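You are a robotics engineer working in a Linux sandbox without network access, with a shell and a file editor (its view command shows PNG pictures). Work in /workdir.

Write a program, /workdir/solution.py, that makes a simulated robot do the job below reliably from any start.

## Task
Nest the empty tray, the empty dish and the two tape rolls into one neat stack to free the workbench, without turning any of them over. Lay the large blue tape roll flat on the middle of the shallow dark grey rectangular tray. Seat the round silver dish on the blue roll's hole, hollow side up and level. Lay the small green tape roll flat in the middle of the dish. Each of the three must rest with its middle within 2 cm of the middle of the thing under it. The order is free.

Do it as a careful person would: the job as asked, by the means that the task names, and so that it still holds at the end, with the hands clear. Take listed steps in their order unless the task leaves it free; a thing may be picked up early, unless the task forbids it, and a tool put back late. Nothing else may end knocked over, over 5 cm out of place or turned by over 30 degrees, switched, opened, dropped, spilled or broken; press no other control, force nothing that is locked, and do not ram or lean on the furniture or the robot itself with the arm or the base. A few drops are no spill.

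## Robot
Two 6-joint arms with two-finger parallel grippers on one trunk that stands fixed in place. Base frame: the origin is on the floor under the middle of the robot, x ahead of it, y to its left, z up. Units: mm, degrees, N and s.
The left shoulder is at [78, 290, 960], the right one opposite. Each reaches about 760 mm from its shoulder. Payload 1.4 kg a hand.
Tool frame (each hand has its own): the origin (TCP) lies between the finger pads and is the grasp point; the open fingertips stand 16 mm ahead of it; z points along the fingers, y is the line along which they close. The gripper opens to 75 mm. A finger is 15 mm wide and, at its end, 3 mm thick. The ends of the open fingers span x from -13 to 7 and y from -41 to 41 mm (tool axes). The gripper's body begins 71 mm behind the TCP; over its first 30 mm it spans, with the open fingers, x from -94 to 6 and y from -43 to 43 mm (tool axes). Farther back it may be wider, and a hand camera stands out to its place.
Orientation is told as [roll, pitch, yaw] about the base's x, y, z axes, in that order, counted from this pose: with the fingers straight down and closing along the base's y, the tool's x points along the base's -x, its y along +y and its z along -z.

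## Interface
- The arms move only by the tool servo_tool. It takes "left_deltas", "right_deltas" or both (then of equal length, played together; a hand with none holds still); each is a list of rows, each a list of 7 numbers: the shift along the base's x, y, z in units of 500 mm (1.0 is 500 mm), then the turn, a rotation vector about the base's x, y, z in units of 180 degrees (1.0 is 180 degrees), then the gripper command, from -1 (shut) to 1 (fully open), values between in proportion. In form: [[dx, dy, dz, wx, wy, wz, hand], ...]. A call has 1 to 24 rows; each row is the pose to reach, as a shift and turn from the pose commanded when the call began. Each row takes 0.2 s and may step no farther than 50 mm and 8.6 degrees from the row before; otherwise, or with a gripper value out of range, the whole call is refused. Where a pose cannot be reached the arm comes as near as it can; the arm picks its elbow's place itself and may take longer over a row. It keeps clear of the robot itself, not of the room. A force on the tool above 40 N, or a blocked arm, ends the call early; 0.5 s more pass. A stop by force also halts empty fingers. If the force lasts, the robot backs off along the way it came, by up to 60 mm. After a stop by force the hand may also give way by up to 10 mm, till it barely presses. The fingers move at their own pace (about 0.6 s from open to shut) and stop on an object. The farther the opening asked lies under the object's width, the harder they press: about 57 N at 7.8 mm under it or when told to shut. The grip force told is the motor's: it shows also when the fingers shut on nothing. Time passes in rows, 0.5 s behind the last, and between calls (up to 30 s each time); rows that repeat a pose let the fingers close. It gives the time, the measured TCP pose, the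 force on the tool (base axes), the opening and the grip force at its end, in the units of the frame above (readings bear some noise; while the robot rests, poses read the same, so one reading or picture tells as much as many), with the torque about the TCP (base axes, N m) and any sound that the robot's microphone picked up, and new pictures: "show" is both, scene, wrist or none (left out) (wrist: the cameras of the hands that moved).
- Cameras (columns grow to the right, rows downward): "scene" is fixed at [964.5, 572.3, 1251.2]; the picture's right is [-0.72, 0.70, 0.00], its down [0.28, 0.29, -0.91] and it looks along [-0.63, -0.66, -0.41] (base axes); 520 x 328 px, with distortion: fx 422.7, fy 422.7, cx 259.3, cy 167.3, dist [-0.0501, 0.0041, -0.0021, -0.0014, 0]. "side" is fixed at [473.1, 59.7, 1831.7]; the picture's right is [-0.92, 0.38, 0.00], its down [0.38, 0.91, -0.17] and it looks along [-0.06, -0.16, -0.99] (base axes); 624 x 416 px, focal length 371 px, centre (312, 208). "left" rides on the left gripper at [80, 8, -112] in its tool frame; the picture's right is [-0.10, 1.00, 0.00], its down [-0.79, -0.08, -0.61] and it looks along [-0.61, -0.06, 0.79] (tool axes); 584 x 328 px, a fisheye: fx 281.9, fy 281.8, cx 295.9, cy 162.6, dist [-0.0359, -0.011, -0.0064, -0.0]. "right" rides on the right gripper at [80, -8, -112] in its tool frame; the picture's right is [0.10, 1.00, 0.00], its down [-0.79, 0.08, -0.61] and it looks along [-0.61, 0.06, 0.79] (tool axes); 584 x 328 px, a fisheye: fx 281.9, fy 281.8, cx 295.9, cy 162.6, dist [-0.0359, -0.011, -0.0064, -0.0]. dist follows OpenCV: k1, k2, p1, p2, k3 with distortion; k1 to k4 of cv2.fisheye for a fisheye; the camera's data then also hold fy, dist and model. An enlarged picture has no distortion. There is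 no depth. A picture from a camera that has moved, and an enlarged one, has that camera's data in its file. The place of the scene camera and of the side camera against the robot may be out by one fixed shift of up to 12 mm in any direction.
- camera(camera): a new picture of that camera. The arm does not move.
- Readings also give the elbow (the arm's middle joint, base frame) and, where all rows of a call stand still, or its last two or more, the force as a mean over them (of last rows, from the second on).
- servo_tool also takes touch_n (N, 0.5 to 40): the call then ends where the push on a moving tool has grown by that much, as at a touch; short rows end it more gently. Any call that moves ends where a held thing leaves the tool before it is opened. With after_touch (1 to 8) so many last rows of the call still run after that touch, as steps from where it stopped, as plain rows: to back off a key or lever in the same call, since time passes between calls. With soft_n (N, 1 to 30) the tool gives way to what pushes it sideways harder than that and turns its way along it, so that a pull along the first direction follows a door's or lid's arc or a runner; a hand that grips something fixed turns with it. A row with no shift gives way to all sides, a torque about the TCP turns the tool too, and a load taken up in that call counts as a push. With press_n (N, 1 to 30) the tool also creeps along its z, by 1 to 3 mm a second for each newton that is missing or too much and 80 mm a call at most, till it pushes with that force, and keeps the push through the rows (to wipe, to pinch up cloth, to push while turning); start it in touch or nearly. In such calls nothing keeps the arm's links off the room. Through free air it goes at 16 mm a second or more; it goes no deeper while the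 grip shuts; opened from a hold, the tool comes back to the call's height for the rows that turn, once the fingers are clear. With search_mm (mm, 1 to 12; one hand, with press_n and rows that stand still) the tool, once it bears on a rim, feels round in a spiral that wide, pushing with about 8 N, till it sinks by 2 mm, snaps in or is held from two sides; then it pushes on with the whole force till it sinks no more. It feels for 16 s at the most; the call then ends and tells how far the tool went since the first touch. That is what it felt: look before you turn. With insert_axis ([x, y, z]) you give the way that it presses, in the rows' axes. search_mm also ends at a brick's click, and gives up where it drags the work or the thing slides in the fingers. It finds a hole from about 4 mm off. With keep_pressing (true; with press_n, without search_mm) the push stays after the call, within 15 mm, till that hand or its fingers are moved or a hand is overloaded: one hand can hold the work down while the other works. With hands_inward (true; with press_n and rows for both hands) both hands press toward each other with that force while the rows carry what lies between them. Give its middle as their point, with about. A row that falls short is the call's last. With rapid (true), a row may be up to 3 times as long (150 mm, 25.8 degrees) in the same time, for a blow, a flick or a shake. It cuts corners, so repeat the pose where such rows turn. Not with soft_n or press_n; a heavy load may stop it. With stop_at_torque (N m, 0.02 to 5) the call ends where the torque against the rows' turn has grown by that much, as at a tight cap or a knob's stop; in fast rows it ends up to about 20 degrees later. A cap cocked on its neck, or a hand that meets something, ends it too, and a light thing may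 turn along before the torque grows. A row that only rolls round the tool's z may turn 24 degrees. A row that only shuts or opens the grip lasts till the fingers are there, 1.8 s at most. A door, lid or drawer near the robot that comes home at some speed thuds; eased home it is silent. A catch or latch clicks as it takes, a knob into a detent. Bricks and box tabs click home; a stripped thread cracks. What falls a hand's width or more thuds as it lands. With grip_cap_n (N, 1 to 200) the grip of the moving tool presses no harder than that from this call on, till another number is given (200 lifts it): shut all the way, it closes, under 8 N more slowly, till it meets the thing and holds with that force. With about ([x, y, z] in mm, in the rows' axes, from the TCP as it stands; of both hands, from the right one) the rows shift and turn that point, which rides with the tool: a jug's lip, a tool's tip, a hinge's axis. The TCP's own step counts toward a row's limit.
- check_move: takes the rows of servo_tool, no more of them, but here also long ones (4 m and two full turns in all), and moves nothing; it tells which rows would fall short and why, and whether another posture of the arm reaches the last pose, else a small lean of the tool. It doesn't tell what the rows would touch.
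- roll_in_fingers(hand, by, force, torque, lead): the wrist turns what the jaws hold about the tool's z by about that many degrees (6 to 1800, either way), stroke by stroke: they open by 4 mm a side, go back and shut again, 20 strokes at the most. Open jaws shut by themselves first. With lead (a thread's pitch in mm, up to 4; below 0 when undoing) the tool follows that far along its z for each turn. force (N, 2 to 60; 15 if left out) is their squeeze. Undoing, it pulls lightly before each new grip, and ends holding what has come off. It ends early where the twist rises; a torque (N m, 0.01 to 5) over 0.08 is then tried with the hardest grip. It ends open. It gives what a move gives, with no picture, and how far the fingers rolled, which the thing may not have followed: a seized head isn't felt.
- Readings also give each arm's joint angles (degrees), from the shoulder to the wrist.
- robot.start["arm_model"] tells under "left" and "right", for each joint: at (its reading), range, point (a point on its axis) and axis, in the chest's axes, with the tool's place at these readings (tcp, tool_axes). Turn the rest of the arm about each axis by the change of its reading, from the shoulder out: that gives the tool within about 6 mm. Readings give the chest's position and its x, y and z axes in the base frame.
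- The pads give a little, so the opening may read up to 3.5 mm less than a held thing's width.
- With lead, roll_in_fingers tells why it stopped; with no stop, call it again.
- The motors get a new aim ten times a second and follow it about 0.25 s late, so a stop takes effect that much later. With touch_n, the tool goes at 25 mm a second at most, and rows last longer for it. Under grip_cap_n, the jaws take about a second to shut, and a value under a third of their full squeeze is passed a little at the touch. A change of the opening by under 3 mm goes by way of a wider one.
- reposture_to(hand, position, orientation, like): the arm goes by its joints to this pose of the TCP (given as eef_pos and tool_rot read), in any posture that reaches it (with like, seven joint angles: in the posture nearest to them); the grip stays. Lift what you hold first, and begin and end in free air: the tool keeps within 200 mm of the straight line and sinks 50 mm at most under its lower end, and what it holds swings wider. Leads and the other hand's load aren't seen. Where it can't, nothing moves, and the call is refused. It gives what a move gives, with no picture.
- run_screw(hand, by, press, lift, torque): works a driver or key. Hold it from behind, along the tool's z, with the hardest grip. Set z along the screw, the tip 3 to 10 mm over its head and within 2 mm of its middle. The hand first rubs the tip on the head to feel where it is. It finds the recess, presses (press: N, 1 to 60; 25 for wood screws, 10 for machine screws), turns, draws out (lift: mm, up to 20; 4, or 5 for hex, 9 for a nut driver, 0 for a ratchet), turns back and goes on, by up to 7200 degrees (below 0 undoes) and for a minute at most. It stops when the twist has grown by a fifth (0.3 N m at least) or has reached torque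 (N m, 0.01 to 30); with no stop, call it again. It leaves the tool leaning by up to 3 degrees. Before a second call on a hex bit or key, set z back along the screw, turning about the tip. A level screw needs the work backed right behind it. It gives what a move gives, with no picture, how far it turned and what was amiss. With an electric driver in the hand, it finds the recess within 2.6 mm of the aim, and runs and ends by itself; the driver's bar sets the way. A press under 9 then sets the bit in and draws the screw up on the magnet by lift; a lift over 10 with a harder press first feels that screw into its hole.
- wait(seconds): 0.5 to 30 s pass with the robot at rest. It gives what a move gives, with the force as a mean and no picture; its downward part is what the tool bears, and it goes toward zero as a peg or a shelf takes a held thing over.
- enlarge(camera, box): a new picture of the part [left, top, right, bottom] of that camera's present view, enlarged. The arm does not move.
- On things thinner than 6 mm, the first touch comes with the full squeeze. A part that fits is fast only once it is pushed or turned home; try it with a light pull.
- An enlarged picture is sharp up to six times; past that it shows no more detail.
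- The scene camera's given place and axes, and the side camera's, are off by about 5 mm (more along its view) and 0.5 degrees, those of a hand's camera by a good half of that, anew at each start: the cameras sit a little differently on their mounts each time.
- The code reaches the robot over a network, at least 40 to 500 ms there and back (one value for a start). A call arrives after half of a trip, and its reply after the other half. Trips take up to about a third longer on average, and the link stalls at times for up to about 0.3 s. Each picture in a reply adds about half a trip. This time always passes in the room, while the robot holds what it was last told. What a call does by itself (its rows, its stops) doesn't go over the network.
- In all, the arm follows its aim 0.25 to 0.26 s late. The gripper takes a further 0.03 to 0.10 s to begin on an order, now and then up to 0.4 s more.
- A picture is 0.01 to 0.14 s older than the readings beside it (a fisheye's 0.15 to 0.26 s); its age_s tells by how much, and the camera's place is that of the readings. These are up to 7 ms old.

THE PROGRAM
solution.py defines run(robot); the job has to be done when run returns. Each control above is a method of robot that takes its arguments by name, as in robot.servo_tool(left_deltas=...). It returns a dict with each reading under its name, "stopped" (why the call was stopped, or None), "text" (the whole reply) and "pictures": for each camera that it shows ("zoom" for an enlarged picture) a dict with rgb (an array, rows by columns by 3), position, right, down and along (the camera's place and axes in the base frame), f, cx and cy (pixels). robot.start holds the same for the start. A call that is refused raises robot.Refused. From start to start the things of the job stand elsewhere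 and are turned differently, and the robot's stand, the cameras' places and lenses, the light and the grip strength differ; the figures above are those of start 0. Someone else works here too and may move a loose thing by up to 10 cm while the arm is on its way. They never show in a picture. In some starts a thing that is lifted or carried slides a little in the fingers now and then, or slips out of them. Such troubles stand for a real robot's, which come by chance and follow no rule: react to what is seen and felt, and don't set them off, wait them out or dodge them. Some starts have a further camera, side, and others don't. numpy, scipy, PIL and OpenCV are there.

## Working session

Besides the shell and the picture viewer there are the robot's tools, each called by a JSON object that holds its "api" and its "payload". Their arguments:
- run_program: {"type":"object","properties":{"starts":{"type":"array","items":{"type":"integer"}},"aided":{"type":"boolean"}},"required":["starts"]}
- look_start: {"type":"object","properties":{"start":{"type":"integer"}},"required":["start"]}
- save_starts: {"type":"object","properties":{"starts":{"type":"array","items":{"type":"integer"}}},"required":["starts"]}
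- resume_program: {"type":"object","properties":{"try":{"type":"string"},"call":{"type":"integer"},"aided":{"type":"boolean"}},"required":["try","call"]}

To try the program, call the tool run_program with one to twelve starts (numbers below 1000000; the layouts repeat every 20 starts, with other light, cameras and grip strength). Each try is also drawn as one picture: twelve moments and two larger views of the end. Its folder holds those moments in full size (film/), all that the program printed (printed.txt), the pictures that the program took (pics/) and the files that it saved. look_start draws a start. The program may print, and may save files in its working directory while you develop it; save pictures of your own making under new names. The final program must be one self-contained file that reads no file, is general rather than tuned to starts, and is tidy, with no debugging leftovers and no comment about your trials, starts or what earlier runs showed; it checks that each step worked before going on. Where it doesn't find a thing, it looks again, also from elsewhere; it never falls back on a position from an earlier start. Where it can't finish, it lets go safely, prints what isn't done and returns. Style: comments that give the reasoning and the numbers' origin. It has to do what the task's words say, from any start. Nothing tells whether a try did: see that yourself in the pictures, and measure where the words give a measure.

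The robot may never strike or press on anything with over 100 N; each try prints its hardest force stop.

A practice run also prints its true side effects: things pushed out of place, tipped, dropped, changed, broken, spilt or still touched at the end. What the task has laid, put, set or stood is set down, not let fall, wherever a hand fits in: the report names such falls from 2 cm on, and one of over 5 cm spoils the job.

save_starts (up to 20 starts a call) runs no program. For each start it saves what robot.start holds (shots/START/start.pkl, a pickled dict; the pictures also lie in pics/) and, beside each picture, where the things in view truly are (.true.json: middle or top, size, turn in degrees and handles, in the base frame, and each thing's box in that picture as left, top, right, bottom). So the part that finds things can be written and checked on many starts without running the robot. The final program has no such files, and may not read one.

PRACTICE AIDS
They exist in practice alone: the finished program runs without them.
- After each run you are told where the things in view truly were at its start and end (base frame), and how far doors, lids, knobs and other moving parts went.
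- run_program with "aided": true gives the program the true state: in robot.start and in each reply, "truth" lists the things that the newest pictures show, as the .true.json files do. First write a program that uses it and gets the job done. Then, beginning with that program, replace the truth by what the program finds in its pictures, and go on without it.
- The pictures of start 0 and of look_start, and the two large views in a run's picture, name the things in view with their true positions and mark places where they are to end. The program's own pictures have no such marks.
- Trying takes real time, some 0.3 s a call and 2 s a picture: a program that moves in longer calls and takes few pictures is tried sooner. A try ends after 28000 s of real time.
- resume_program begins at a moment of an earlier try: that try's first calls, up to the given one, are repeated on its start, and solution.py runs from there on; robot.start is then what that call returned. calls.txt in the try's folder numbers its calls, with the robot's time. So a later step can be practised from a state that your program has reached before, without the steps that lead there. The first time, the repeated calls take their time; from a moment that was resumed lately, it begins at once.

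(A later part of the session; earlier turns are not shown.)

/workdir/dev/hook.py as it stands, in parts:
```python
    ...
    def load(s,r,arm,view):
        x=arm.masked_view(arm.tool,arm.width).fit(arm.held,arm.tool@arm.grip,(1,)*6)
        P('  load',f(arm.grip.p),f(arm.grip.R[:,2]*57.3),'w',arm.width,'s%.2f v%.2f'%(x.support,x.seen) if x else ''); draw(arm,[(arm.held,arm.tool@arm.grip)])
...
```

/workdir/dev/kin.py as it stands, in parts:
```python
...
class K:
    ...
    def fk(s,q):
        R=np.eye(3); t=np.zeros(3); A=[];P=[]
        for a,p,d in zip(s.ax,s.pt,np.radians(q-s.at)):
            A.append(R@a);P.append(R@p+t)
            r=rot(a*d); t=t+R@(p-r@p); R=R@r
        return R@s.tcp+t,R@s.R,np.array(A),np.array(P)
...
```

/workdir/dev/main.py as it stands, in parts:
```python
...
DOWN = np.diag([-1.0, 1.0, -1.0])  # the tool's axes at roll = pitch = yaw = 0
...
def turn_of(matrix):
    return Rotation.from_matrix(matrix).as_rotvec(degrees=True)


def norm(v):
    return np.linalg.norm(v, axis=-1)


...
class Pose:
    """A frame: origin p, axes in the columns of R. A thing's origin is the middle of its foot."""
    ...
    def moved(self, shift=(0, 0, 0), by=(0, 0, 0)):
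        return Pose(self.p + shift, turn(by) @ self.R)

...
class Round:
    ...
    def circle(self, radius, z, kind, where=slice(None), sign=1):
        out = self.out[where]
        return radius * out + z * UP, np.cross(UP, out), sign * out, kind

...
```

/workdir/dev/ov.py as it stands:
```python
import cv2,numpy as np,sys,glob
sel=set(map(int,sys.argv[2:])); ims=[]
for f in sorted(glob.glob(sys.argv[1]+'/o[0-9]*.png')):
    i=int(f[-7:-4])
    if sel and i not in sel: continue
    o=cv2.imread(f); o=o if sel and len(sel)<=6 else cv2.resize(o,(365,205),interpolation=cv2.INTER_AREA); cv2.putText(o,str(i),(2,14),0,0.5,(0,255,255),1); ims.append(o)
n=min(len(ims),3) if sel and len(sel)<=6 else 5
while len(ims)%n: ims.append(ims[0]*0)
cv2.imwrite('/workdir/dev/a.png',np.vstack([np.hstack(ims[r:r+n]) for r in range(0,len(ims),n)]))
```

View /workdir/runs/006_start1/film.png

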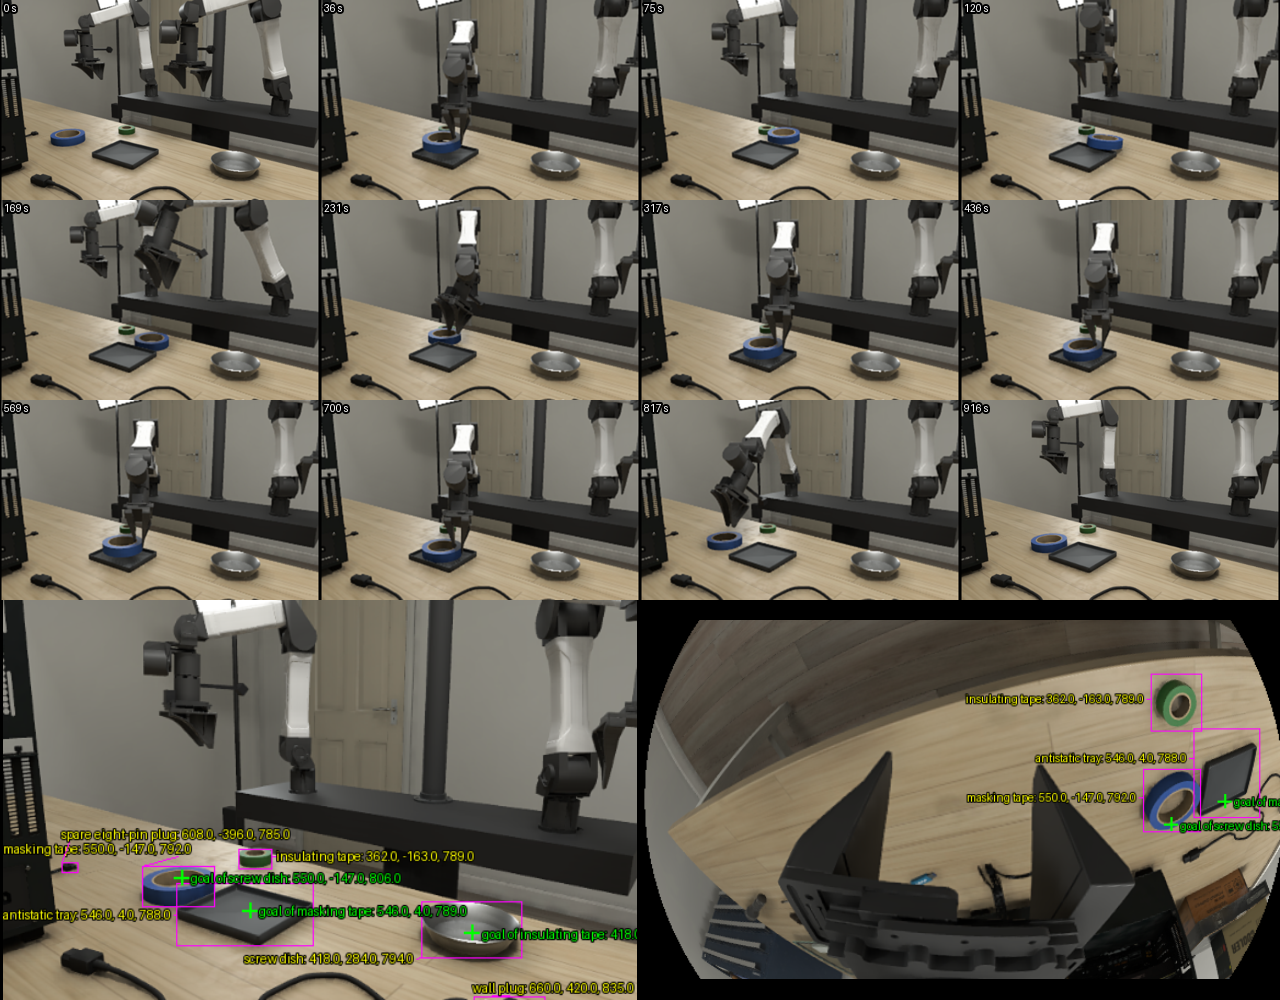

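```bash
cd /workdir && python3 dev/ov.py runs/006_start1 23 64 170 176 184 189 && sed -n 90,150p runs/006_start1/diag.txt | grep -v "  load" | cut -c1-220
```

```text
231  look r F err [3.4 -0.1 -3.4 1.6 2.7 -2.2] | tray [555.1 10.0 780.0] t0.0 s1.00 v0.50 T[546.0 4.0] z780 t0 | HELD [526.4 10.8 813.1] t0.5 T[519.0 5.0] z811 t1
234  look r C err [3.2 -0.3 -3.1 1.7 2.5 -2.0] | tray [555.6 7.5 780.0] t0.0 s1.00 v0.48 T[546.0 4.0] z780 t0 | HELD [554.8 10.2 803.6] t0.1 T[547.0 7.0] z802 t0
236  look r C err [3.2 -0.3 -2.9 1.8 2.5 -2.1] | tray [555.4 7.3 780.0] t0.0 s1.00 v0.48 T[546.0 4.0] z780 t0 | HELD [556.1 7.3 803.5] t0.1 T[548.0 4.0] z802 t0
238  look r C err [3.3 -0.2 -2.8 1.6 2.6 -2.1] | tray [555.1 7.3 780.0] t0.0 s1.00 v0.53 T[546.0 4.0] z780 t0 | HELD [557.2 7.9 786.7] t0.2 T[549.0 4.0] z786 t0
242  look r F err [3.4 -0.2 -3.6 1.6 2.7 -2.1] | tray [555.1 10.0 780.0] t0.0 s1.00 v0.51 T[546.0 4.0] z780 t0 | HELD [526.5 10.6 811.3] t0.2 T[519.0 5.0] z810 t0
246  look r C err [3.3 -0.2 -3.1 1.7 2.6 -2.1] | tray [555.6 7.7 780.0] t0.0 s1.00 v0.48 T[546.0 4.0] z780 t0 | HELD [554.4 9.6 803.6] t0.1 T[546.0 6.0] z802 t0
248  look r C err [3.2 -0.3 -2.8 1.7 2.5 -2.1] | tray [555.7 7.2 780.0] t0.0 s1.00 v0.47 T[546.0 4.0] z780 t0 | HELD [555.6 8.8 804.5] t0.1 T[547.0 5.0] z803 t0
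250  look r C err [3.3 -0.2 -2.7 1.6 2.7 -2.0] | tray [555.3 7.2 780.0] t0.0 s1.00 v0.53 T[546.0 4.0] z780 t0 | HELD [558.6 9.9 786.7] t0.2 T[550.0 6.0] z786 t0
255  look r F err [3.5 0.2 -3.8 1.5 2.7 -2.4] | tray [555.2 10.2 780.0] t0.0 s1.00 v0.51 T[546.0 4.0] z780 t0 | HELD [526.8 10.8 810.4] t0.1 T[520.0 5.0] z809 t0
258  look r C err [3.2 0.0 -3.0 1.6 2.5 -2.2] | tray [555.7 7.6 780.0] t0.0 s1.00 v0.48 T[546.0 4.0] z780 t0 | HELD [554.4 10.3 804.9] t0.3 T[546.0 6.0] z804 t0
260  look r C err [3.1 -0.2 -2.8 1.8 2.5 -2.0] | tray [555.4 7.5 780.0] t0.0 s1.00 v0.47 T[546.0 4.0] z780 t0 | HELD [555.6 8.8 804.1] t0.2 T[548.0 5.0] z802 t1
262  look r C err [3.2 -0.1 -2.8 1.7 2.7 -2.1] | tray [555.3 7.2 780.0] t0.0 s1.00 v0.53 T[546.0 4.0] z780 t0 | HELD [558.3 9.4 786.7] t0.2 T[550.0 6.0] z786 t0
264 SETBACK the blue roll would not go down on the tray
273  let go [0.8 -37.2 -0.8] strain 0.00 trim [3.9 -1.2 8.3] F [7.4, 4.2, -2.9]
275 SHIFT blue roll right cost 0.8 lean [0.0 -34.0 0.0] at [-5.4 47.0 21.1] head 0 None
278  look r F err [1.6 -1.4 -1.7 2.9 1.2 -2.0] | blue [551.8 -173.9 780.0] t0.0 s0.95 v1.00 T[547.0 -176.0] z780 t0 
280  look r C err [1.4 -1.5 -1.5 2.9 0.9 -2.0] | blue [551.1 -177.1 780.0] t0.0 s0.90 v0.93 T[547.0 -176.0] z780 t0 
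283  look r C err [1.4 -1.4 -1.9 2.8 1.1 -2.0] | blue [551.2 -177.2 780.0] t0.0 s0.92 v0.83 T[547.0 -176.0] z780 t0 
290  look r F err [2.9 0.0 -2.4 1.6 2.3 -2.4] | tray [553.8 10.5 780.0] t0.0 s1.00 v0.47 T[546.0 4.0] z780 t0 | HELD [530.6 12.6 816.6] t1.4 T[525.0 7.0] z813 t2
296  look r C err [2.9 -0.1 -3.4 1.6 2.5 -2.2] | tray [555.2 8.3 780.0] t0.0 s1.00 v0.50 T[546.0 4.0] z780 t0 | HELD [552.9 10.5 799.4] t0.4 T[545.0 6.0] z798 t1
298  look r C err [2.8 -0.1 -3.7 1.6 2.5 -2.1] | tray [555.6 7.3 780.0] t0.0 s1.00 v0.48 T[546.0 4.0] z780 t0 | HELD [554.5 9.0 803.0] t0.4 T[546.0 5.0] z801 t1
301  look r C err [2.9 -0.2 -3.8 1.7 2.6 -2.1] | tray [555.8 7.2 780.0] t0.0 s1.00 v0.49 T[546.0 4.0] z780 t0 | HELD [555.1 6.9 803.1] t0.4 T[547.0 3.0] z801 t1
303  look r C err [2.9 -0.3 -2.9 1.8 2.7 -2.0] | tray [554.9 7.3 780.0] t0.0 s1.00 v0.47 T[546.0 4.0] z780 t0 | HELD [562.5 11.7 804.2] t2.0 T[555.0 8.0] z801 t2
306  look r F err [3.0 0.1 -3.7 1.6 2.6 -2.2] | tray [554.3 10.0 780.0] t0.0 s1.00 v0.49 T[546.0 4.0] z780 t0 | HELD [528.9 10.8 816.4] t0.7 T[522.0 5.0] z815 t0
310  look r C err [2.8 -0.1 -3.0 1.7 2.5 -2.1] | tray [555.3 7.8 780.0] t0.0 s1.00 v0.48 T[546.0 4.0] z780 t0 | HELD [554.7 10.2 806.0] t0.3 T[547.0 6.0] z805 t0
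313  look r C err [2.8 -0.1 -2.7 1.7 2.6 -2.1] | tray [554.9 7.4 780.0] t0.0 s1.00 v0.47 T[546.0 4.0] z780 t0 | HELD [555.0 8.5 804.7] t0.1 T[548.0 5.0] z803 t0
315  look r C err [2.8 -0.1 -2.8 1.6 2.5 -2.0] | tray [554.9 7.4 780.0] t0.0 s1.00 v0.53 T[546.0 4.0] z780 t0 | HELD [558.6 8.5 786.9] t0.5 T[551.0 5.0] z786 t0
319  look r F err [3.0 0.4 -3.5 1.5 2.6 -2.3] | tray [554.4 10.4 780.0] t0.0 s1.00 v0.50 T[546.0 4.0] z780 t0 | HELD [526.7 10.8 813.0] t0.1 T[520.0 5.0] z811 t0
325  look r C err [3.0 0.3 -3.4 1.6 2.6 -2.3] | tray [555.1 8.5 780.0] t0.0 s1.00 v0.49 T[546.0 4.0] z780 t0 | HELD [552.0 9.3 800.3] t0.9 T[545.0 5.0] z798 t1
331  look r C err [2.9 0.2 -3.5 1.6 2.6 -2.1] | tray [555.3 8.2 780.0] t0.0 s1.00 v0.49 T[546.0 4.0] z780 t0 | HELD [554.4 7.4 804.6] t0.2 T[546.0 3.0] z803 t0
333  look r C err [2.9 0.1 -2.8 1.7 2.6 -2.1] | tray [554.8 8.0 780.0] t0.0 s1.00 v0.48 T[546.0 4.0] z780 t0 | HELD [561.0 12.6 799.4] t2.0 T[553.0 8.0] z796 t2
337  look r F err [3.0 0.4 -3.3 1.5 2.6 -2.3] | tray [554.8 10.4 780.0] t0.0 s1.00 v0.48 T[546.0 4.0] z780 t0 | HELD [529.7 13.4 816.5] t0.1 T[523.0 7.0] z815 t0
340  look r C err [2.9 0.3 -2.8 1.6 2.5 -2.1] | tray [555.0 7.7 780.0] t0.0 s1.00 v0.48 T[546.0 4.0] z780 t0 | HELD [556.6 10.4 803.8] t0.1 T[549.0 7.0] z803 t0
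```

View /workdir/dev/a.png

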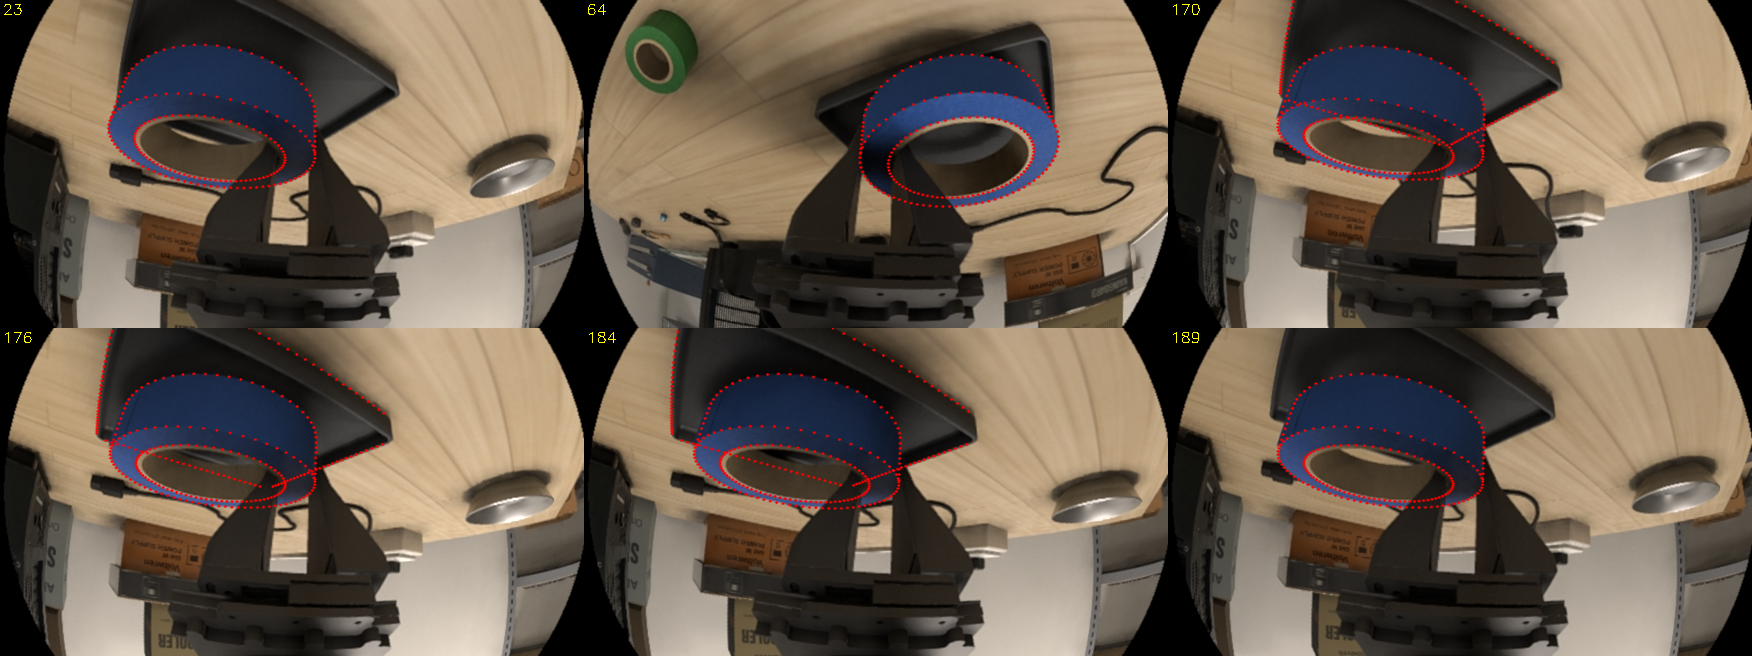

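```bash
cd /workdir/dev && cat kin.py mot.py; python3 -c "
import pickle
L=pickle.load(open('../runs/006_start1/log.pkl','rb'))
import pprint; pprint.pprint(L[0][2]['arm_model'],width=200,compact=True)
print(L[123][2]['text'])
for i in range(119,128):
    n,k,r=L[i]; print(i,n,len(k.get('right_deltas',[])),[round(x*500,1) for x in k['right_deltas'][-1][:3]] if 'right_deltas' in k else '',r.get('right_eef_pos'),r.get('right_tool_rot'),r.get('right_width'))
"
```

```text
import pickle, numpy as np
from scipy.spatial.transform import Rotation as Ro
def rot(v): return Ro.from_rotvec(v).as_matrix()
class K:
    def __init__(s,m):
        idx=[i for i,r in enumerate(m['range']) if r[1]>r[0]]
        s.at=np.array(m['at'])[idx]; s.ax=np.array(m['axis'])[idx]; s.pt=np.array(m['point'])[idx]+[0,0,960]; s.rng=np.array(m['range'])[idx]
        s.tcp=np.array(m['tcp'])+[0,0,960]; s.R=np.array(m['tool_axes']).T
    def fk(s,q):
        R=np.eye(3); t=np.zeros(3); A=[];P=[]
        for a,p,d in zip(s.ax,s.pt,np.radians(q-s.at)):
            A.append(R@a);P.append(R@p+t)
            r=rot(a*d); t=t+R@(p-r@p); R=R@r
        return R@s.tcp+t,R@s.R,np.array(A),np.array(P)
if __name__=='__main__':
    np.set_printoptions(precision=2,suppress=True,linewidth=150)
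    for i in (0,1,2):
      s=pickle.load(open(f'shots/{i}/start.pkl','rb'))
      for h in ('left','right'):
        k=K(s['arm_model'][h])
        p,R,A,P=k.fk(np.array([0,0,90,90,90,0.]))
        print(h,p,R.ravel()); 
        if i==0: print(np.hstack([A,P]))
import numpy as np
from scipy.spatial.transform import Rotation
DOWN = np.diag([-1.0, 1.0, -1.0]); UP=np.array([0,0,1.])
def turn(v): return Rotation.from_rotvec(v, degrees=True).as_matrix()
def turn_of(R): return Rotation.from_matrix(R).as_rotvec(degrees=True)
def axes(yaw,tilt,lean=0): return turn([0,0,yaw])@turn([lean,0,0])@turn([0,-tilt,0])@DOWN
def split(R):
    x,y,z,w=Rotation.from_matrix(R@DOWN).as_quat(canonical=True)
    yaw=2*np.degrees(np.arctan2(z,w))
    return np.r_[turn_of(turn([0,0,-yaw])@R@DOWN)[:2],yaw]
def join(a): return turn([0,0,a[2]])@turn([a[0],a[1],0])@DOWN
class Arm:
    def __init__(s,robot,side):
        s.robot=robot; s.side=side; s.read(robot.start); s.grip=75; s.base=np.array([60,300 if side=='left' else -300,0.])
    def read(s,r):
        s.r=r; s.p=np.array(r[s.side+'_eef_pos']); s.R=Rotation.from_euler('xyz',r[s.side+'_tool_rot'],degrees=True).as_matrix()@DOWN
    def go(s,p,R,grip=None,step=40,hold=0,**k):
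        if grip is not None: s.grip=grip
        a,b=split(s.R),split(R); p0,R0=s.p,s.R
        n=int(max(np.linalg.norm(p-p0)/step,np.linalg.norm(a-b)/8))+1
        poses=[(p0+(p-p0)*t,join(a+(b-a)*t)) for t in np.arange(1,n+1)/n]
        poses+=poses[-1:]*hold
        while poses:
            part,poses=poses[:20],poses[20:]
            rows=[[*((q-p0)/500),*(turn_of(Q@R0.T)/180),s.grip/37.5-1] for q,Q in part]
            s.read(s.robot.servo_tool(**{s.side+'_deltas':np.array(rows).tolist()},**(k if not poses else {})))
            p0,R0=part[-1]
        print(s.side,'t',s.r['t'],'err',(s.p-p).round(1),turn_of(s.R@R.T).round(1),'F',s.r[s.side+'_wrist_force'],s.r['stopped'])
        return s.r
{'left': {'at': [43.29, 15.2, 0.0, 90.85, 73.56, 89.57, 43.13],
          'axis': [[0.0, 0.0, -1.0], [0.6857, 0.7279, 0.0], [0.0, 0.0, 0.0], [0.6857, 0.7279, 0.0], [0.6857, 0.7279, 0.0], [0.7278, -0.6857, 0.0068], [0.0002, 0.0101, 0.9999]],
          'point': [[60.0, 300.0, -40.9], [74.5, 286.3, 0.0], [74.5, 286.3, 0.0], [124.9, 238.8, 254.8], [308.4, 66.0, 244.7], [337.5, 38.6, 171.0], [308.7, 65.3, 135.4]],
          'range': [[-148.0, 173.0], [-88.0, 118.0], [0.0, 0.0], [2.0, 175.0], [-88.0, 88.0], [2.0, 178.0], [-118.0, 118.0]],
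          'slides': [False, False, False, False, False, False, False],
          'tcp': [264.7, 64.1, 4.4],
          'tool_axes': [[-1.0, 0.003, 0.0002], [0.003, 0.9999, -0.0101], [-0.0002, -0.0101, -0.9999]]},
 'right': {'at': [-36.69, 5.36, 0.0, 102.95, 71.74, 90.27, -36.57],
           'axis': [[0.0, 0.0, 1.0], [0.5975, 0.8019, 0.0], [0.0, 0.0, 0.0], [0.5975, 0.8019, 0.0], [0.5975, 0.8019, 0.0], [-0.8019, 0.5975, 0.0008], [-0.0035, -0.0033, -1.0]],
           'point': [[60.0, -300.0, -40.9], [76.1, -311.9, 0.0], [76.1, -311.9, 0.0], [95.8, -326.7, 262.8], [297.5, -476.9, 242.8], [329.1, -500.5, 168.8], [297.3, -477.0, 133.5]],
           'range': [[-148.0, 173.0], [-88.0, 118.0], [0.0, 0.0], [2.0, 175.0], [-88.0, 88.0], [2.0, 178.0], [-118.0, 118.0]],
           'slides': [False, False, False, False, False, False, False],
           'tcp': [252.8, -477.3, 2.7],
           'tool_axes': [[-1.0, 0.0021, 0.0035], [0.0021, 1.0, -0.0033], [-0.0035, -0.0033, -1.0]]}}
t: 190.2
left_eef_pos: [237.4, 431.0, 979.6]
left_tool_rot: [-2.1, -10.7, 20.1]
left_wrist_force: [-1.3, -2.3, -1.5]
left_ft_torque: [0.08, 0.01, 0.04]
left_width: 75.0
left_grip_force: 0.1
left_joint angles: [-37.0, -11.0, 0.0, 113.6, 67.8, 84.9, -16.7]
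left_elbow: [36.0, 282.2, 1219.0]
right_eef_pos: [412.2, 54.4, 822.0]
right_tool_rot: [-3.7, -34.9, 2.1]
right_wrist_force: [-2.2, 0.1, -1.1]
right_ft_torque: [0.01, -0.06, -0.05]
right_width: 39.8
right_grip_force: 0.1
right_joint angles: [51.1, 44.7, 0.0, 81.3, 32.3, 118.2, 44.7]
right_elbow: [189.0, -139.8, 1147.9]
right joints allow a turn about the tool's z of: [70.0, -170.0]
chest position: [0.1, 0.2, 960.1]
chest axes: [[1.0, 0.0, 0.0], [0.0, 1.0, 0.0], [0.0, 0.0, 1.0]]
119 servo_tool 24 [142.9, 533.9, -117.4] [392.7, 103.9, 860.1] [-0.5, -34.0, 0.5] 39.8
120 servo_tool 1 [0.0, 0.0, -22.1] [394.2, 106.5, 843.5] [-0.2, -34.2, 0.3] 39.8
121 servo_tool 1 [-1.4, -2.4, -8.8] [393.5, 102.1, 833.5] [-1.1, -34.5, 0.3] 39.8
122 servo_tool 1 [0.0, 0.0, 0.0] [393.0, 102.7, 833.6] [-1.1, -34.5, 0.4] 39.8
123 servo_tool 4 [21.1, -49.0, 0.5] [412.2, 54.4, 822.0] [-3.7, -34.9, 2.1] 39.8
124 servo_tool 1 [2.4, -1.3, 12.0] [415.4, 51.5, 832.6] [-3.2, -35.2, 1.7] 39.8
125 servo_tool 1 [-0.8, 1.6, 1.4] [415.4, 52.7, 834.4] [-2.9, -35.3, 1.8] 39.8
126 servo_tool 1 [0.0, 0.0, 0.0] [415.4, 52.7, 834.5] [-2.8, -35.4, 1.8] 39.8
127 servo_tool 4 [-0.0, 0.1, 30.1] [414.5, 51.4, 861.4] [-3.1, -35.1, 2.0] 39.8
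```

```bash
cd /workdir/dev && cat > f1.py <<'E'
import pickle,sys
from main import *
from kin import K
import matplotlib; matplotlib.use('Agg')
E
python3 -c "import matplotlib" ; cat > f1.py <<'E'
import pickle,sys
from main import *
from kin import K
np.set_printoptions(precision=2,suppress=True,linewidth=190)
def ik(k,P,q):
    for _ in range(30):
        p,R,A,Q=k.fk(q); e=np.r_[P.p-p,np.radians(turn_of(P.R@R.T))]
        J=np.r_[np.cross(A,p-Q).T,A.T]; d=np.degrees(np.linalg.solve(J,e)); q=q+np.clip(d,-10,10)
        if abs(d).max()<1e-4: break
    return q
def rd(r,s): return Pose(r[s+'_eef_pos'],Rotation.from_euler('xyz',r[s+'_tool_rot'],degrees=True).as_matrix()@DOWN)
def data(path,s):
    L=pickle.load(open(path+'/log.pkl','rb')); k=K(L[0][2]['arm_model'][s]); aim=rd(L[0][2],s); out=[]
    for i,(n,kw,r) in enumerate(L):
        if s+'_deltas' in kw:
            d=np.array(kw[s+'_deltas'][-1]); aim=aim.moved(d[:3]*500,d[3:6]*180)
            q=np.delete(r[s+'_joint angles'],2); qr=ik(k,rd(r,s),q); qa=ik(k,aim,q)
            out.append((i,qr,qa,q,'reach' in r['text'],r[s+'_wrist_force']))
    return k,out
if __name__=='__main__':
    k,o=data(sys.argv[1],sys.argv[2])
    for a,b in list(zip(o,o[1:]))[:70]: print(b[0],'dq',b[1]-a[1],'lag',b[2]-b[1],'!'*b[4])
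    print(np.abs([x[1]-x[3] for x in o]).max(0))
E
python3 f1.py ../runs/006_start1 right
```

```text
3 dq [ 0.12  0.62  0.63 -0.9   0.07 -0.01] lag [ 0.3   0.76  0.29 -0.12  0.61  0.25] 
4 dq [ 0.03 -0.    0.08 -0.07  0.01  0.03] lag [ 0.27  0.76  0.21 -0.05  0.6   0.22] 
5 dq [-5.19 -0.13  2.71 -2.62  0.56 -5.78] lag [-0.07 -0.23  0.51 -0.48  0.18 -0.34] 
6 dq [-0.49 -0.26  0.39 -0.35 -0.37 -0.71] lag [ 0.04 -0.92  0.25 -0.38  0.03 -0.16] 
7 dq [ 0.11 -0.43 -0.32  0.14 -0.04  0.03] lag [ 0.06 -1.16  0.28 -0.4  -0.08 -0.  ] 
8 dq [ 0.05 -0.36  0.04 -0.08  0.1   0.01] lag [ 0.02 -1.07  0.29 -0.36 -0.28  0.15] 
9 dq [ 0.01  0.01 -0.   -0.01  0.01  0.01] lag [ 0.   -1.08  0.29 -0.35 -0.29  0.14] 
10 dq [-0.12 -0.89  1.03 -0.18 -0.25  0.06] lag [-0.03 -0.83  0.2  -0.1  -0.09  0.03] 
11 dq [-0.08 -0.13  0.22 -0.11 -0.04 -0.07] lag [ 0.01 -0.47 -0.09  0.26  0.15 -0.03] 
12 dq [ 0.02  0.15 -0.19  0.28  0.17  0.04] lag [ 0.03 -0.26 -0.19  0.34  0.23 -0.11] 
13 dq [ 0.05 -0.04  0.02  0.03  0.08 -0.04] lag [-0.02 -0.22 -0.21  0.31  0.15 -0.08] 
14 dq [ 0.14  2.03  1.94 -4.56  0.13 -0.03] lag [-0.2   0.69  0.39 -0.46  0.09 -0.21] 
15 dq [-0.27  0.65  1.11 -1.38 -0.16 -0.11] lag [-0.15  1.07 -0.28  0.17  0.12 -0.19] 
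16 dq [-0.01  0.19 -0.17  0.09 -0.02 -0.  ] lag [-0.14  0.89 -0.11  0.09  0.14 -0.19] 
17 dq [ 0.01  0.17 -0.02 -0.02  0.18  0.02] lag [-0.15  0.71 -0.08  0.1  -0.04 -0.21] 
18 dq [ 0.   -0.13 -1.39  4.37 -0.04  0.02] lag [-0.15 -1.21 -0.56 -0.11  0.16 -0.21] 
19 dq [ 0.   -2.29 -0.35  0.06 -0.1   0.01] lag [-0.16 -0.98 -0.81 -0.37  0.3  -0.25] 
20 dq [-0.12  0.02 -0.02 -0.03 -0.06 -0.1 ] lag [-0.05 -1.01 -0.8  -0.35  0.35 -0.15] 
21 dq [ 23.22   8.37 -20.48  11.47  -8.91 -13.78] lag [ 0.09  1.08 -1.78  0.41  0.16 -0.4 ] 
22 dq [ 0.16  2.03 -1.23  0.75 -0.67 -0.01] lag [ 0.24  0.99 -1.39  0.08  0.02 -0.09] 
23 dq [ 0.   -0.01 -0.01  0.02  0.    0.  ] lag [ 0.24  1.   -1.38  0.06  0.02 -0.09] 
24 dq [-0.02  0.01  0.   -0.01 -0.01 -0.01] lag [ 0.25  0.99 -1.38  0.07  0.03 -0.07] 
25 dq [11.85 -5.75 13.53  0.09 23.62 47.03] lag [ 0.16 -0.83  0.25  0.49  0.23  0.25] 
26 dq [-0.04 -1.17  1.24  1.03  0.05  0.47] lag [ 0.18 -1.37  0.35  0.12  0.34  0.21] 
27 dq [ 0.05 -0.01  0.71 -0.87 -0.03  0.06] lag [ 0.13 -0.72  0.43 -0.44  0.36  0.15] 
28 dq [-0.    0.12  0.2  -1.16  0.19  0.03] lag [ 0.13 -0.15  0.94 -0.68  0.17  0.12] 
29 dq [ 0.05 -0.05  0.59 -1.59  0.28 -0.02] lag [ 0.08  0.62  1.   -0.46 -0.11  0.13] 
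30 dq [ 0.02 -0.17  0.05 -0.07  0.11  0.03] lag [ 0.16 -1.22  0.35  0.15  0.23  0.17] 
31 dq [-0.04 -0.27  0.2  -0.03 -0.09 -0.07] lag [ 0.2  -0.95  0.14  0.17  0.32  0.24] 
32 dq [-0.   -3.05 -3.15  6.39  0.04 -0.01] lag [ 0.07 -1.1  -0.15  0.11  0.26  0.09] 
33 dq [-15.28   3.85 -39.28  46.63 -20.64 -42.26] lag [-0.26 -0.38  1.72 -0.91 -0.35 -0.48] 
34 dq [-0.32  1.3   0.49 -0.74 -0.27 -0.8 ] lag [-0.22  0.74  0.33 -0.09 -0.33 -0.32] 
35 dq [-0.07  0.66 -0.2   0.34 -0.12 -0.07] lag [-0.11  0.12  1.12 -0.49 -0.2  -0.09] 
36 dq [ 0.05 -0.23  0.98 -0.45  0.1   0.05] lag [-0.06 -0.28  0.94 -0.45 -0.18  0.09] 
37 dq [ 0.05 -0.03  0.4  -0.25 -0.06  0.25] lag [-0.06 -0.66  0.4  -0.18 -0.09  0.02] 
38 dq [-0.02  0.12 -0.18  0.15 -0.   -0.02] lag [-0.04 -0.78  0.57 -0.33 -0.09  0.04] 
39 dq [-63.37 -50.75  67.59 -10.67  -0.99 -11.16] lag [-0.37 -0.02 -0.14  0.1  -0.32 -0.52] 
44 dq [ 65.59  17.18  10.64 -30.14  19.57  84.15] lag [ 0.43  0.55 -0.46 -0.16  0.52  0.41] 
45 dq [ 0.01  0.01 -0.02  0.01  0.    0.02] lag [ 0.42  0.54 -0.45 -0.17  0.52  0.39] 
46 dq [ 4.83 10.2  -8.87 -0.25 -0.26  4.96] lag [ 0.28  0.62 -0.56  0.22 -0.1   0.68] 
47 dq [ 0.13  0.3  -0.26  0.46 -0.33  0.95] lag [ 0.07  0.37 -0.25 -0.   -0.41  0.09] 
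48 dq [-0.1  -0.01  0.    0.01 -0.2  -0.09] lag [ 0.17  0.38 -0.25 -0.01 -0.2   0.18] 
49 dq [-0.25  0.06 -0.33 -0.06 -0.15 -0.72] lag [-0.21  0.49 -0.32 -0.14 -0.26 -0.14] 
50 dq [-0.26  0.11 -0.11 -0.05  0.1  -0.35] lag [-0.23  0.5  -0.28 -0.22 -0.22 -0.03] 
51 dq [-0.07  0.01 -0.04  0.04  0.    0.04] lag [-0.16  0.49 -0.25 -0.26 -0.22 -0.06] 
52 dq [-0.14  3.3   2.18 -6.35 -0.06 -0.06] lag [-0.18  0.63  0.39 -0.35  0.   -0.03] 
53 dq [-0.19  0.25  1.01 -0.55  0.03 -0.11] lag [0.07 0.52 0.1  0.03 0.19 0.07] 
54 dq [ 0.25  0.05 -0.04  0.28  0.26  0.16] lag [ 0.06  0.33 -0.14  0.13  0.12  0.02] 
55 dq [-0.09 -0.05  0.02 -0.01 -0.01 -0.1 ] lag [ 0.14  0.19 -0.4   0.25  0.06  0.07] 
56 dq [ 0.03 -0.   -0.77  0.61 -0.03  0.06] lag [ 0.2   0.06  0.11 -0.25  0.02  0.06] 
57 dq [ 0.03  0.02  0.06 -0.41  0.04 -0.09] lag [ 0.17  0.04  0.04  0.16 -0.02  0.15] 
58 dq [-0.05  0.04 -0.08  0.14 -0.08 -0.01] lag [ 0.22 -0.01  0.12  0.01  0.06  0.16] 
59 dq [ 0.06 -1.66 -1.68  4.85  0.09  0.03] lag [ 0.13 -1.07 -0.27 -0.27 -0.07  0.02] 
60 dq [ 0.02 -1.29 -0.25  0.03  0.01  0.05] lag [ 0.05 -0.85 -0.44 -0.33 -0.18 -0.06] 
61 dq [0. 0. 0. 0. 0. 0.] lag [ 0.05 -0.85 -0.44 -0.33 -0.18 -0.06] 
62 dq [ -5.01  24.83 -45.1   12.18  -2.71 -22.22] lag [-0.01  0.47 -0.83 -0.03 -0.16 -0.  ] 
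63 dq [-0.07  0.97 -0.1   0.3   0.02 -0.08] lag [-0.    0.48 -1.06  0.2  -0.03  0.08] 
64 dq [ 0.01  0.01 -0.05  0.04  0.    0.01] lag [-0.01  0.47 -1.01  0.17 -0.03  0.07] 
65 dq [-0.01  0.02 -0.04  0.02 -0.   -0.01] lag [-0.01  0.44 -0.97  0.15 -0.03  0.07] 
66 dq [  7.23 -10.91  22.21  -2.48   2.57  24.32] lag [ 0.07 -1.47  0.95 -0.8   0.75  0.4 ] 
67 dq [ 0.11 -1.89  2.   -1.01  0.96  0.55] lag [ 0.08 -1.31  0.56 -0.6   0.53  0.22] 
68 dq [ 0.01  0.09  1.15 -1.43  0.07  0.04] lag [ 0.07 -0.74  0.23 -0.66  0.45  0.19] 
69 dq [-0.03 -0.06  0.67 -1.54 -0.03 -0.  ] lag [ 0.1   0.03  0.32 -0.59  0.49  0.19] 
70 dq [-0.03  0.16  0.61 -1.36  0.02 -0.06] lag [ 0.12  0.61  0.41 -0.67  0.47  0.25] 
71 dq [ 0.05  0.18  0.25 -1.18  0.41  0.12] lag [ 0.07  1.22  0.81 -0.92  0.06  0.12] 
72 dq [ 0.07  0.26  0.54 -1.68  0.2   0.18] lag [-0.01  1.78  0.85 -0.65 -0.14 -0.06] 
73 dq [-0.03  0.5   0.29 -2.31  0.33 -0.  ] lag [ 0.03  2.14  1.08  0.28 -0.48 -0.05] 
74 dq [ 0.04  0.25  0.24 -1.38  0.43  0.19] lag [-0.01  2.78  1.31  0.29 -0.91 -0.24] 
75 dq [ 0.01  0.06  0.01 -0.07  0.    0.01] lag [-0.02  3.65  1.71 -0.97 -0.91 -0.26] 
76 dq [-0.01 -0.29 -0.06  0.06  0.28  0.02] lag [ 0.1  -1.03  0.78 -0.83  0.27  0.15] 
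[0.09 0.21 0.39 0.22 0.14 0.12]Traceback (most recent call last):
  File "<string>", line 1, in <module>
    import matplotlib
ModuleNotFoundError: No module named 'matplotlib'
```

```bash
cd /workdir/dev && cat > f2.py <<'E'
from f1 import *
import cv2
path=sys.argv[1]
L=pickle.load(open(path+'/log.pkl','rb'))
im=np.full((2*400,6*300,3),255,np.uint8)
for row,s in enumerate(('right','left')):
    k,o=data(path,s)
    for a,b in zip(o,o[1:]):
        dq=b[1]-a[1]; lag=b[2]-b[1]; held=L[b[0]][2][s+'_grip_force']>10
        for j in range(6):
            x=np.sign(dq[j])*np.log1p(abs(dq[j])*10)*22
            cv2.circle(im,(int(j*300+150+x),int(row*400+200-lag[j]*90)),2,(0,0,255) if held else (255,0,0),-1)
    for j in range(6):
        cv2.line(im,(j*300,row*400+200),(j*300+290,row*400+200),(0,0,0)); cv2.line(im,(j*300+150,row*400),(j*300+150,row*400+390),(0,0,0))
        for y in (-90,90): cv2.line(im,(j*300,row*400+200+y),(j*300+290,row*400+200+y),(200,200,200))
        for x in (-53,-15,15,53): cv2.line(im,(j*300+150+x,row*400),(j*300+150+x,row*400+390),(200,200,200))
cv2.imwrite('a.png',im)
E
python3 f2.py ../runs/006_start1
```

```text
(no output)
```

View /workdir/dev/a.png

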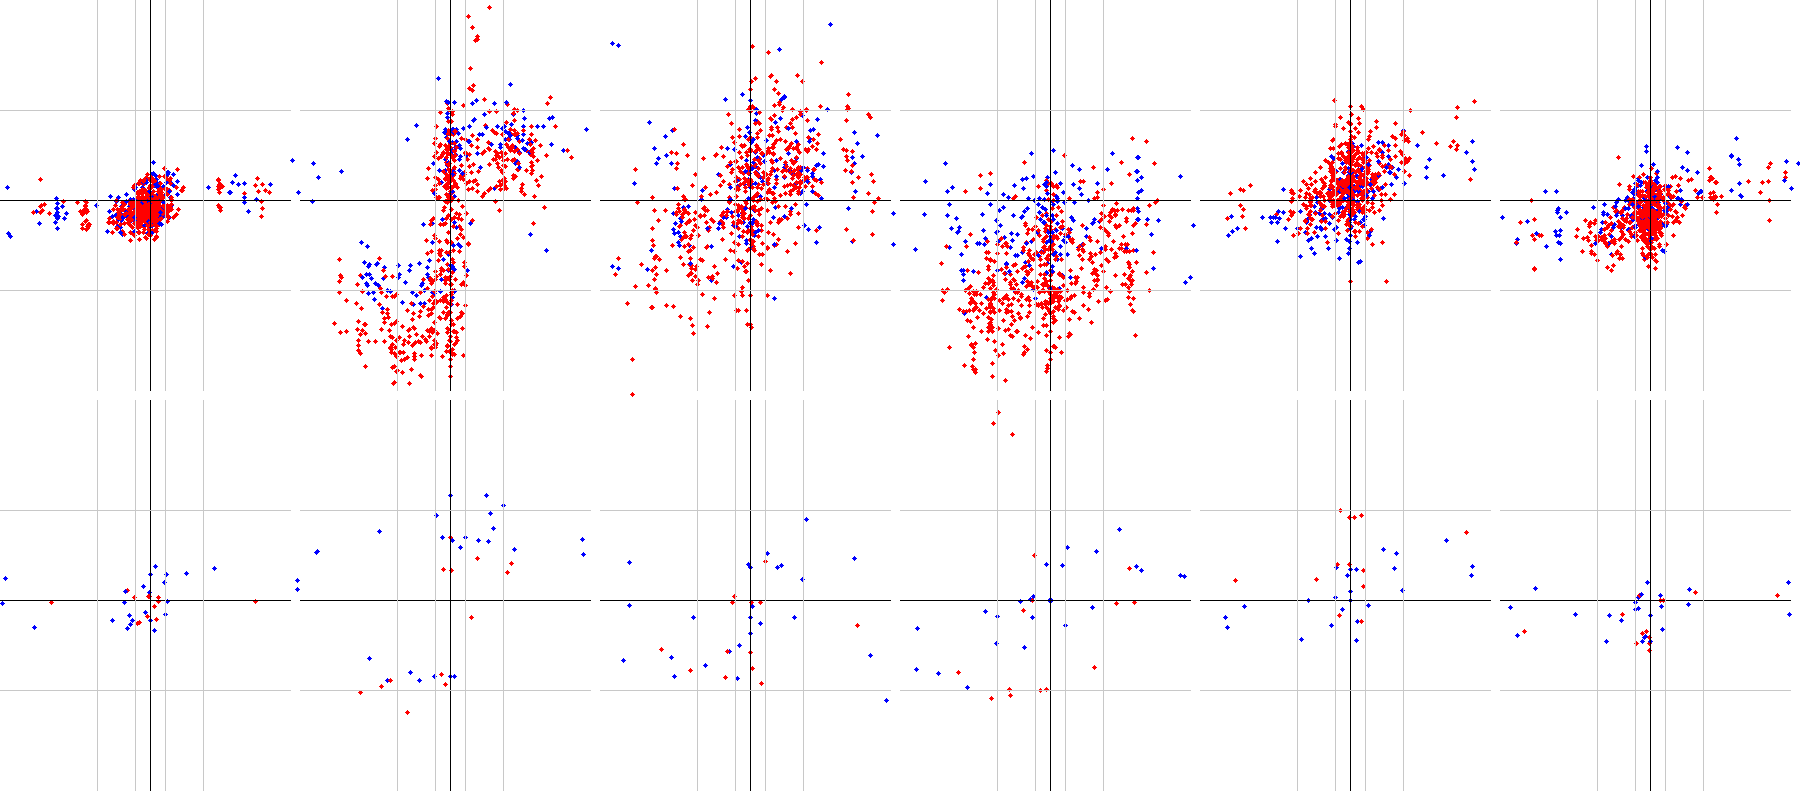

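```bash
cd /workdir/dev && cat > f3.py <<'E'
from f1 import *
from scipy.optimize import least_squares
path=sys.argv[1]; s=sys.argv[2]
L=pickle.load(open(path+'/log.pkl','rb'))
k,o=data(path,s)
lag=np.array([b[2]-b[1] for b in o])
for i in range(0,len(o),80): print(i,lag[i:i+80].mean(0))
Js=[]
for b in o:
    p,R,A,Q=k.fk(b[1]); Js.append(np.cross(A,p-Q).T*np.pi/180)
Js=np.array(Js); qr=np.array([b[1] for b in o]); qa=np.array([b[2] for b in o])
rows=np.array([len(L[b[0]][1][s+'_deltas']) for b in o])
dist=np.r_[0,norm(np.einsum('nij,nj->ni',Js[1:],qr[1:]-qr[:-1]))]
def pred(x):
    f=x[:6]; w=x[6]; g=x[7]; st=np.zeros(6); sag=np.zeros(6); res=[]
    for i in range(1,len(o)):
        dq=qr[i]-qr[i-1]; a=1-np.exp(-abs(dq)/w)
        want=lag[i-1]+a*(sag+f*np.sign(dq)-lag[i-1])
        res.append(lag[i]-want)
        sag=sag+g*a*(lag[i]-want)
    return np.array(res)
def mm(r): return np.einsum('nij,nj->ni',Js[1:],r)
r=least_squares(lambda x:np.r_[mm(pred(x)).ravel(),pred(x).ravel()*3],[.2,.8,.4,.3,.3,.2,.2,.5],loss='soft_l1'); print(r.x)
for name,res in (('old',lag[1:]-lag[:-1]),('new',pred(r.x))):
    e=mm(res)
    for lo,hi in ((1,5),(5,15),(15,40),(40,100),(100,1000)):
        m=(dist[1:]>lo)&(dist[1:]<hi); print(name,lo,hi,m.sum(),'xy',np.percentile(norm(e[m,:2]),[50,90]),'z',np.percentile(abs(e[m,2]),[50,90]))
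E
python3 f3.py ../runs/006_start1 right; python3 - <<'E'
import pickle,numpy as np
L=pickle.load(open('/workdir/runs/006_start1/log.pkl','rb'))
for i in range(171,186):
    n,k,r=L[i]; print(i,len(k.get('right_deltas',[])),[round(x*500,1) for x in k['right_deltas'][-1][:3]],[round(x*180,1) for x in k['right_deltas'][-1][3:6]],r.get('right_eef_pos'),r.get('right_tool_rot'),r['t'])
E
```

```text
0 [ 0.04  0.13  0.01 -0.15  0.05  0.02]
80 [-0.02 -0.31  0.17 -0.47  0.16 -0.02]
160 [-0.03 -0.23  0.18 -0.73  0.21 -0.17]
240 [-0.04 -0.57  0.23 -0.98  0.24 -0.14]
320 [-0.04 -0.28  0.26 -0.78  0.13 -0.11]
400 [-0.17 -0.4  -0.1  -0.76  0.13 -0.22]
480 [-0.12  0.01 -0.18 -0.7   0.1  -0.21]
560 [-0.15 -0.25  0.04 -0.8   0.13 -0.2 ]
640 [-0.19 -0.22  0.02 -0.87  0.12 -0.29]
720 [-0.13 -0.31  0.36 -1.09  0.44 -0.12]
[0.08 0.89 0.41 0.15 0.21 0.2  0.24 0.31]
old 1 5 180 xy [1.25 3.35] z [2.35 7.84]
old 5 15 156 xy [1.39 7.32] z [ 2.42 20.63]
old 15 40 130 xy [2.23 4.4 ] z [ 4.81 14.67]
old 40 100 25 xy [2.42 5.72] z [ 8.   17.41]
old 100 1000 25 xy [2.62 3.81] z [ 8.44 14.43]
new 1 5 180 xy [1.21 2.94] z [1.98 7.18]
new 5 15 156 xy [1.25 3.09] z [ 1.79 10.03]
new 15 40 130 xy [1.23 2.99] z [1.35 4.48]
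new 40 100 25 xy [2.15 5.4 ] z [1.94 6.47]
new 100 1000 25 xy [2.02 3.83] z [2.48 5.69]
171 1 [-2.3, 4.2, -11.9] [0.2, -0.8, 3.4] [520.0, 38.9, 827.6] [-3.4, -34.5, 44.9] 245.2
172 1 [-0.8, 1.7, 0.2] [0.4, -0.1, 0.4] [519.8, 40.4, 825.8] [-3.2, -34.8, 45.0] 246.1
173 1 [-0.6, 0.2, 2.0] [0.1, -0.0, 0.2] [519.5, 40.6, 825.5] [-3.2, -34.8, 45.0] 246.9
174 1 [-0.3, 0.0, 2.3] [0.1, -0.0, 0.2] [518.9, 40.7, 824.7] [-3.0, -34.8, 45.5] 247.7
175 1 [0.3, -0.1, 3.1] [-0.0, -0.2, -0.5] [518.8, 40.7, 824.9] [-3.2, -34.8, 45.5] 248.5
176 1 [0.0, 0.0, 0.0] [0.0, 0.0, 0.0] [518.8, 40.7, 824.8] [-3.2, -34.8, 45.5] 249.3
177 1 [-1.1, 2.0, 3.9] [0.1, -0.3, -0.1] [515.8, 40.1, 823.9] [-3.0, -34.1, 45.5] 250.3
178 1 [1.9, 2.6, 4.9] [0.5, -0.9, -0.2] [515.5, 42.7, 825.4] [-3.3, -34.3, 45.5] 251.2
179 1 [2.2, -0.0, 3.4] [0.5, -0.6, -0.1] [518.0, 43.9, 827.8] [-3.5, -35.3, 45.4] 252.0
180 1 [-0.3, -1.2, 1.0] [-0.1, 0.2, 0.1] [518.5, 43.2, 830.8] [-3.5, -35.6, 45.3] 252.8
181 1 [-0.8, -0.5, -2.0] [-0.3, 0.4, 0.2] [516.1, 42.8, 829.3] [-3.3, -35.0, 45.4] 253.8
182 1 [0.0, 0.0, 0.0] [0.0, 0.0, 0.0] [516.8, 42.4, 829.6] [-3.3, -35.1, 45.3] 254.6
183 5 [2.4, -0.8, -24.5] [-0.3, -0.2, -0.1] [522.9, 45.1, 820.9] [-3.5, -36.5, 45.3] 256.4
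184 1 [0.0, 0.0, 0.0] [0.0, 0.0, 0.0] [522.8, 45.1, 820.9] [-3.5, -36.5, 45.3] 257.2
185 4 [4.3, 3.1, 37.1] [1.2, -0.9, -0.1] [522.9, 45.1, 836.9] [-3.5, -36.3, 45.3] 258.8
```

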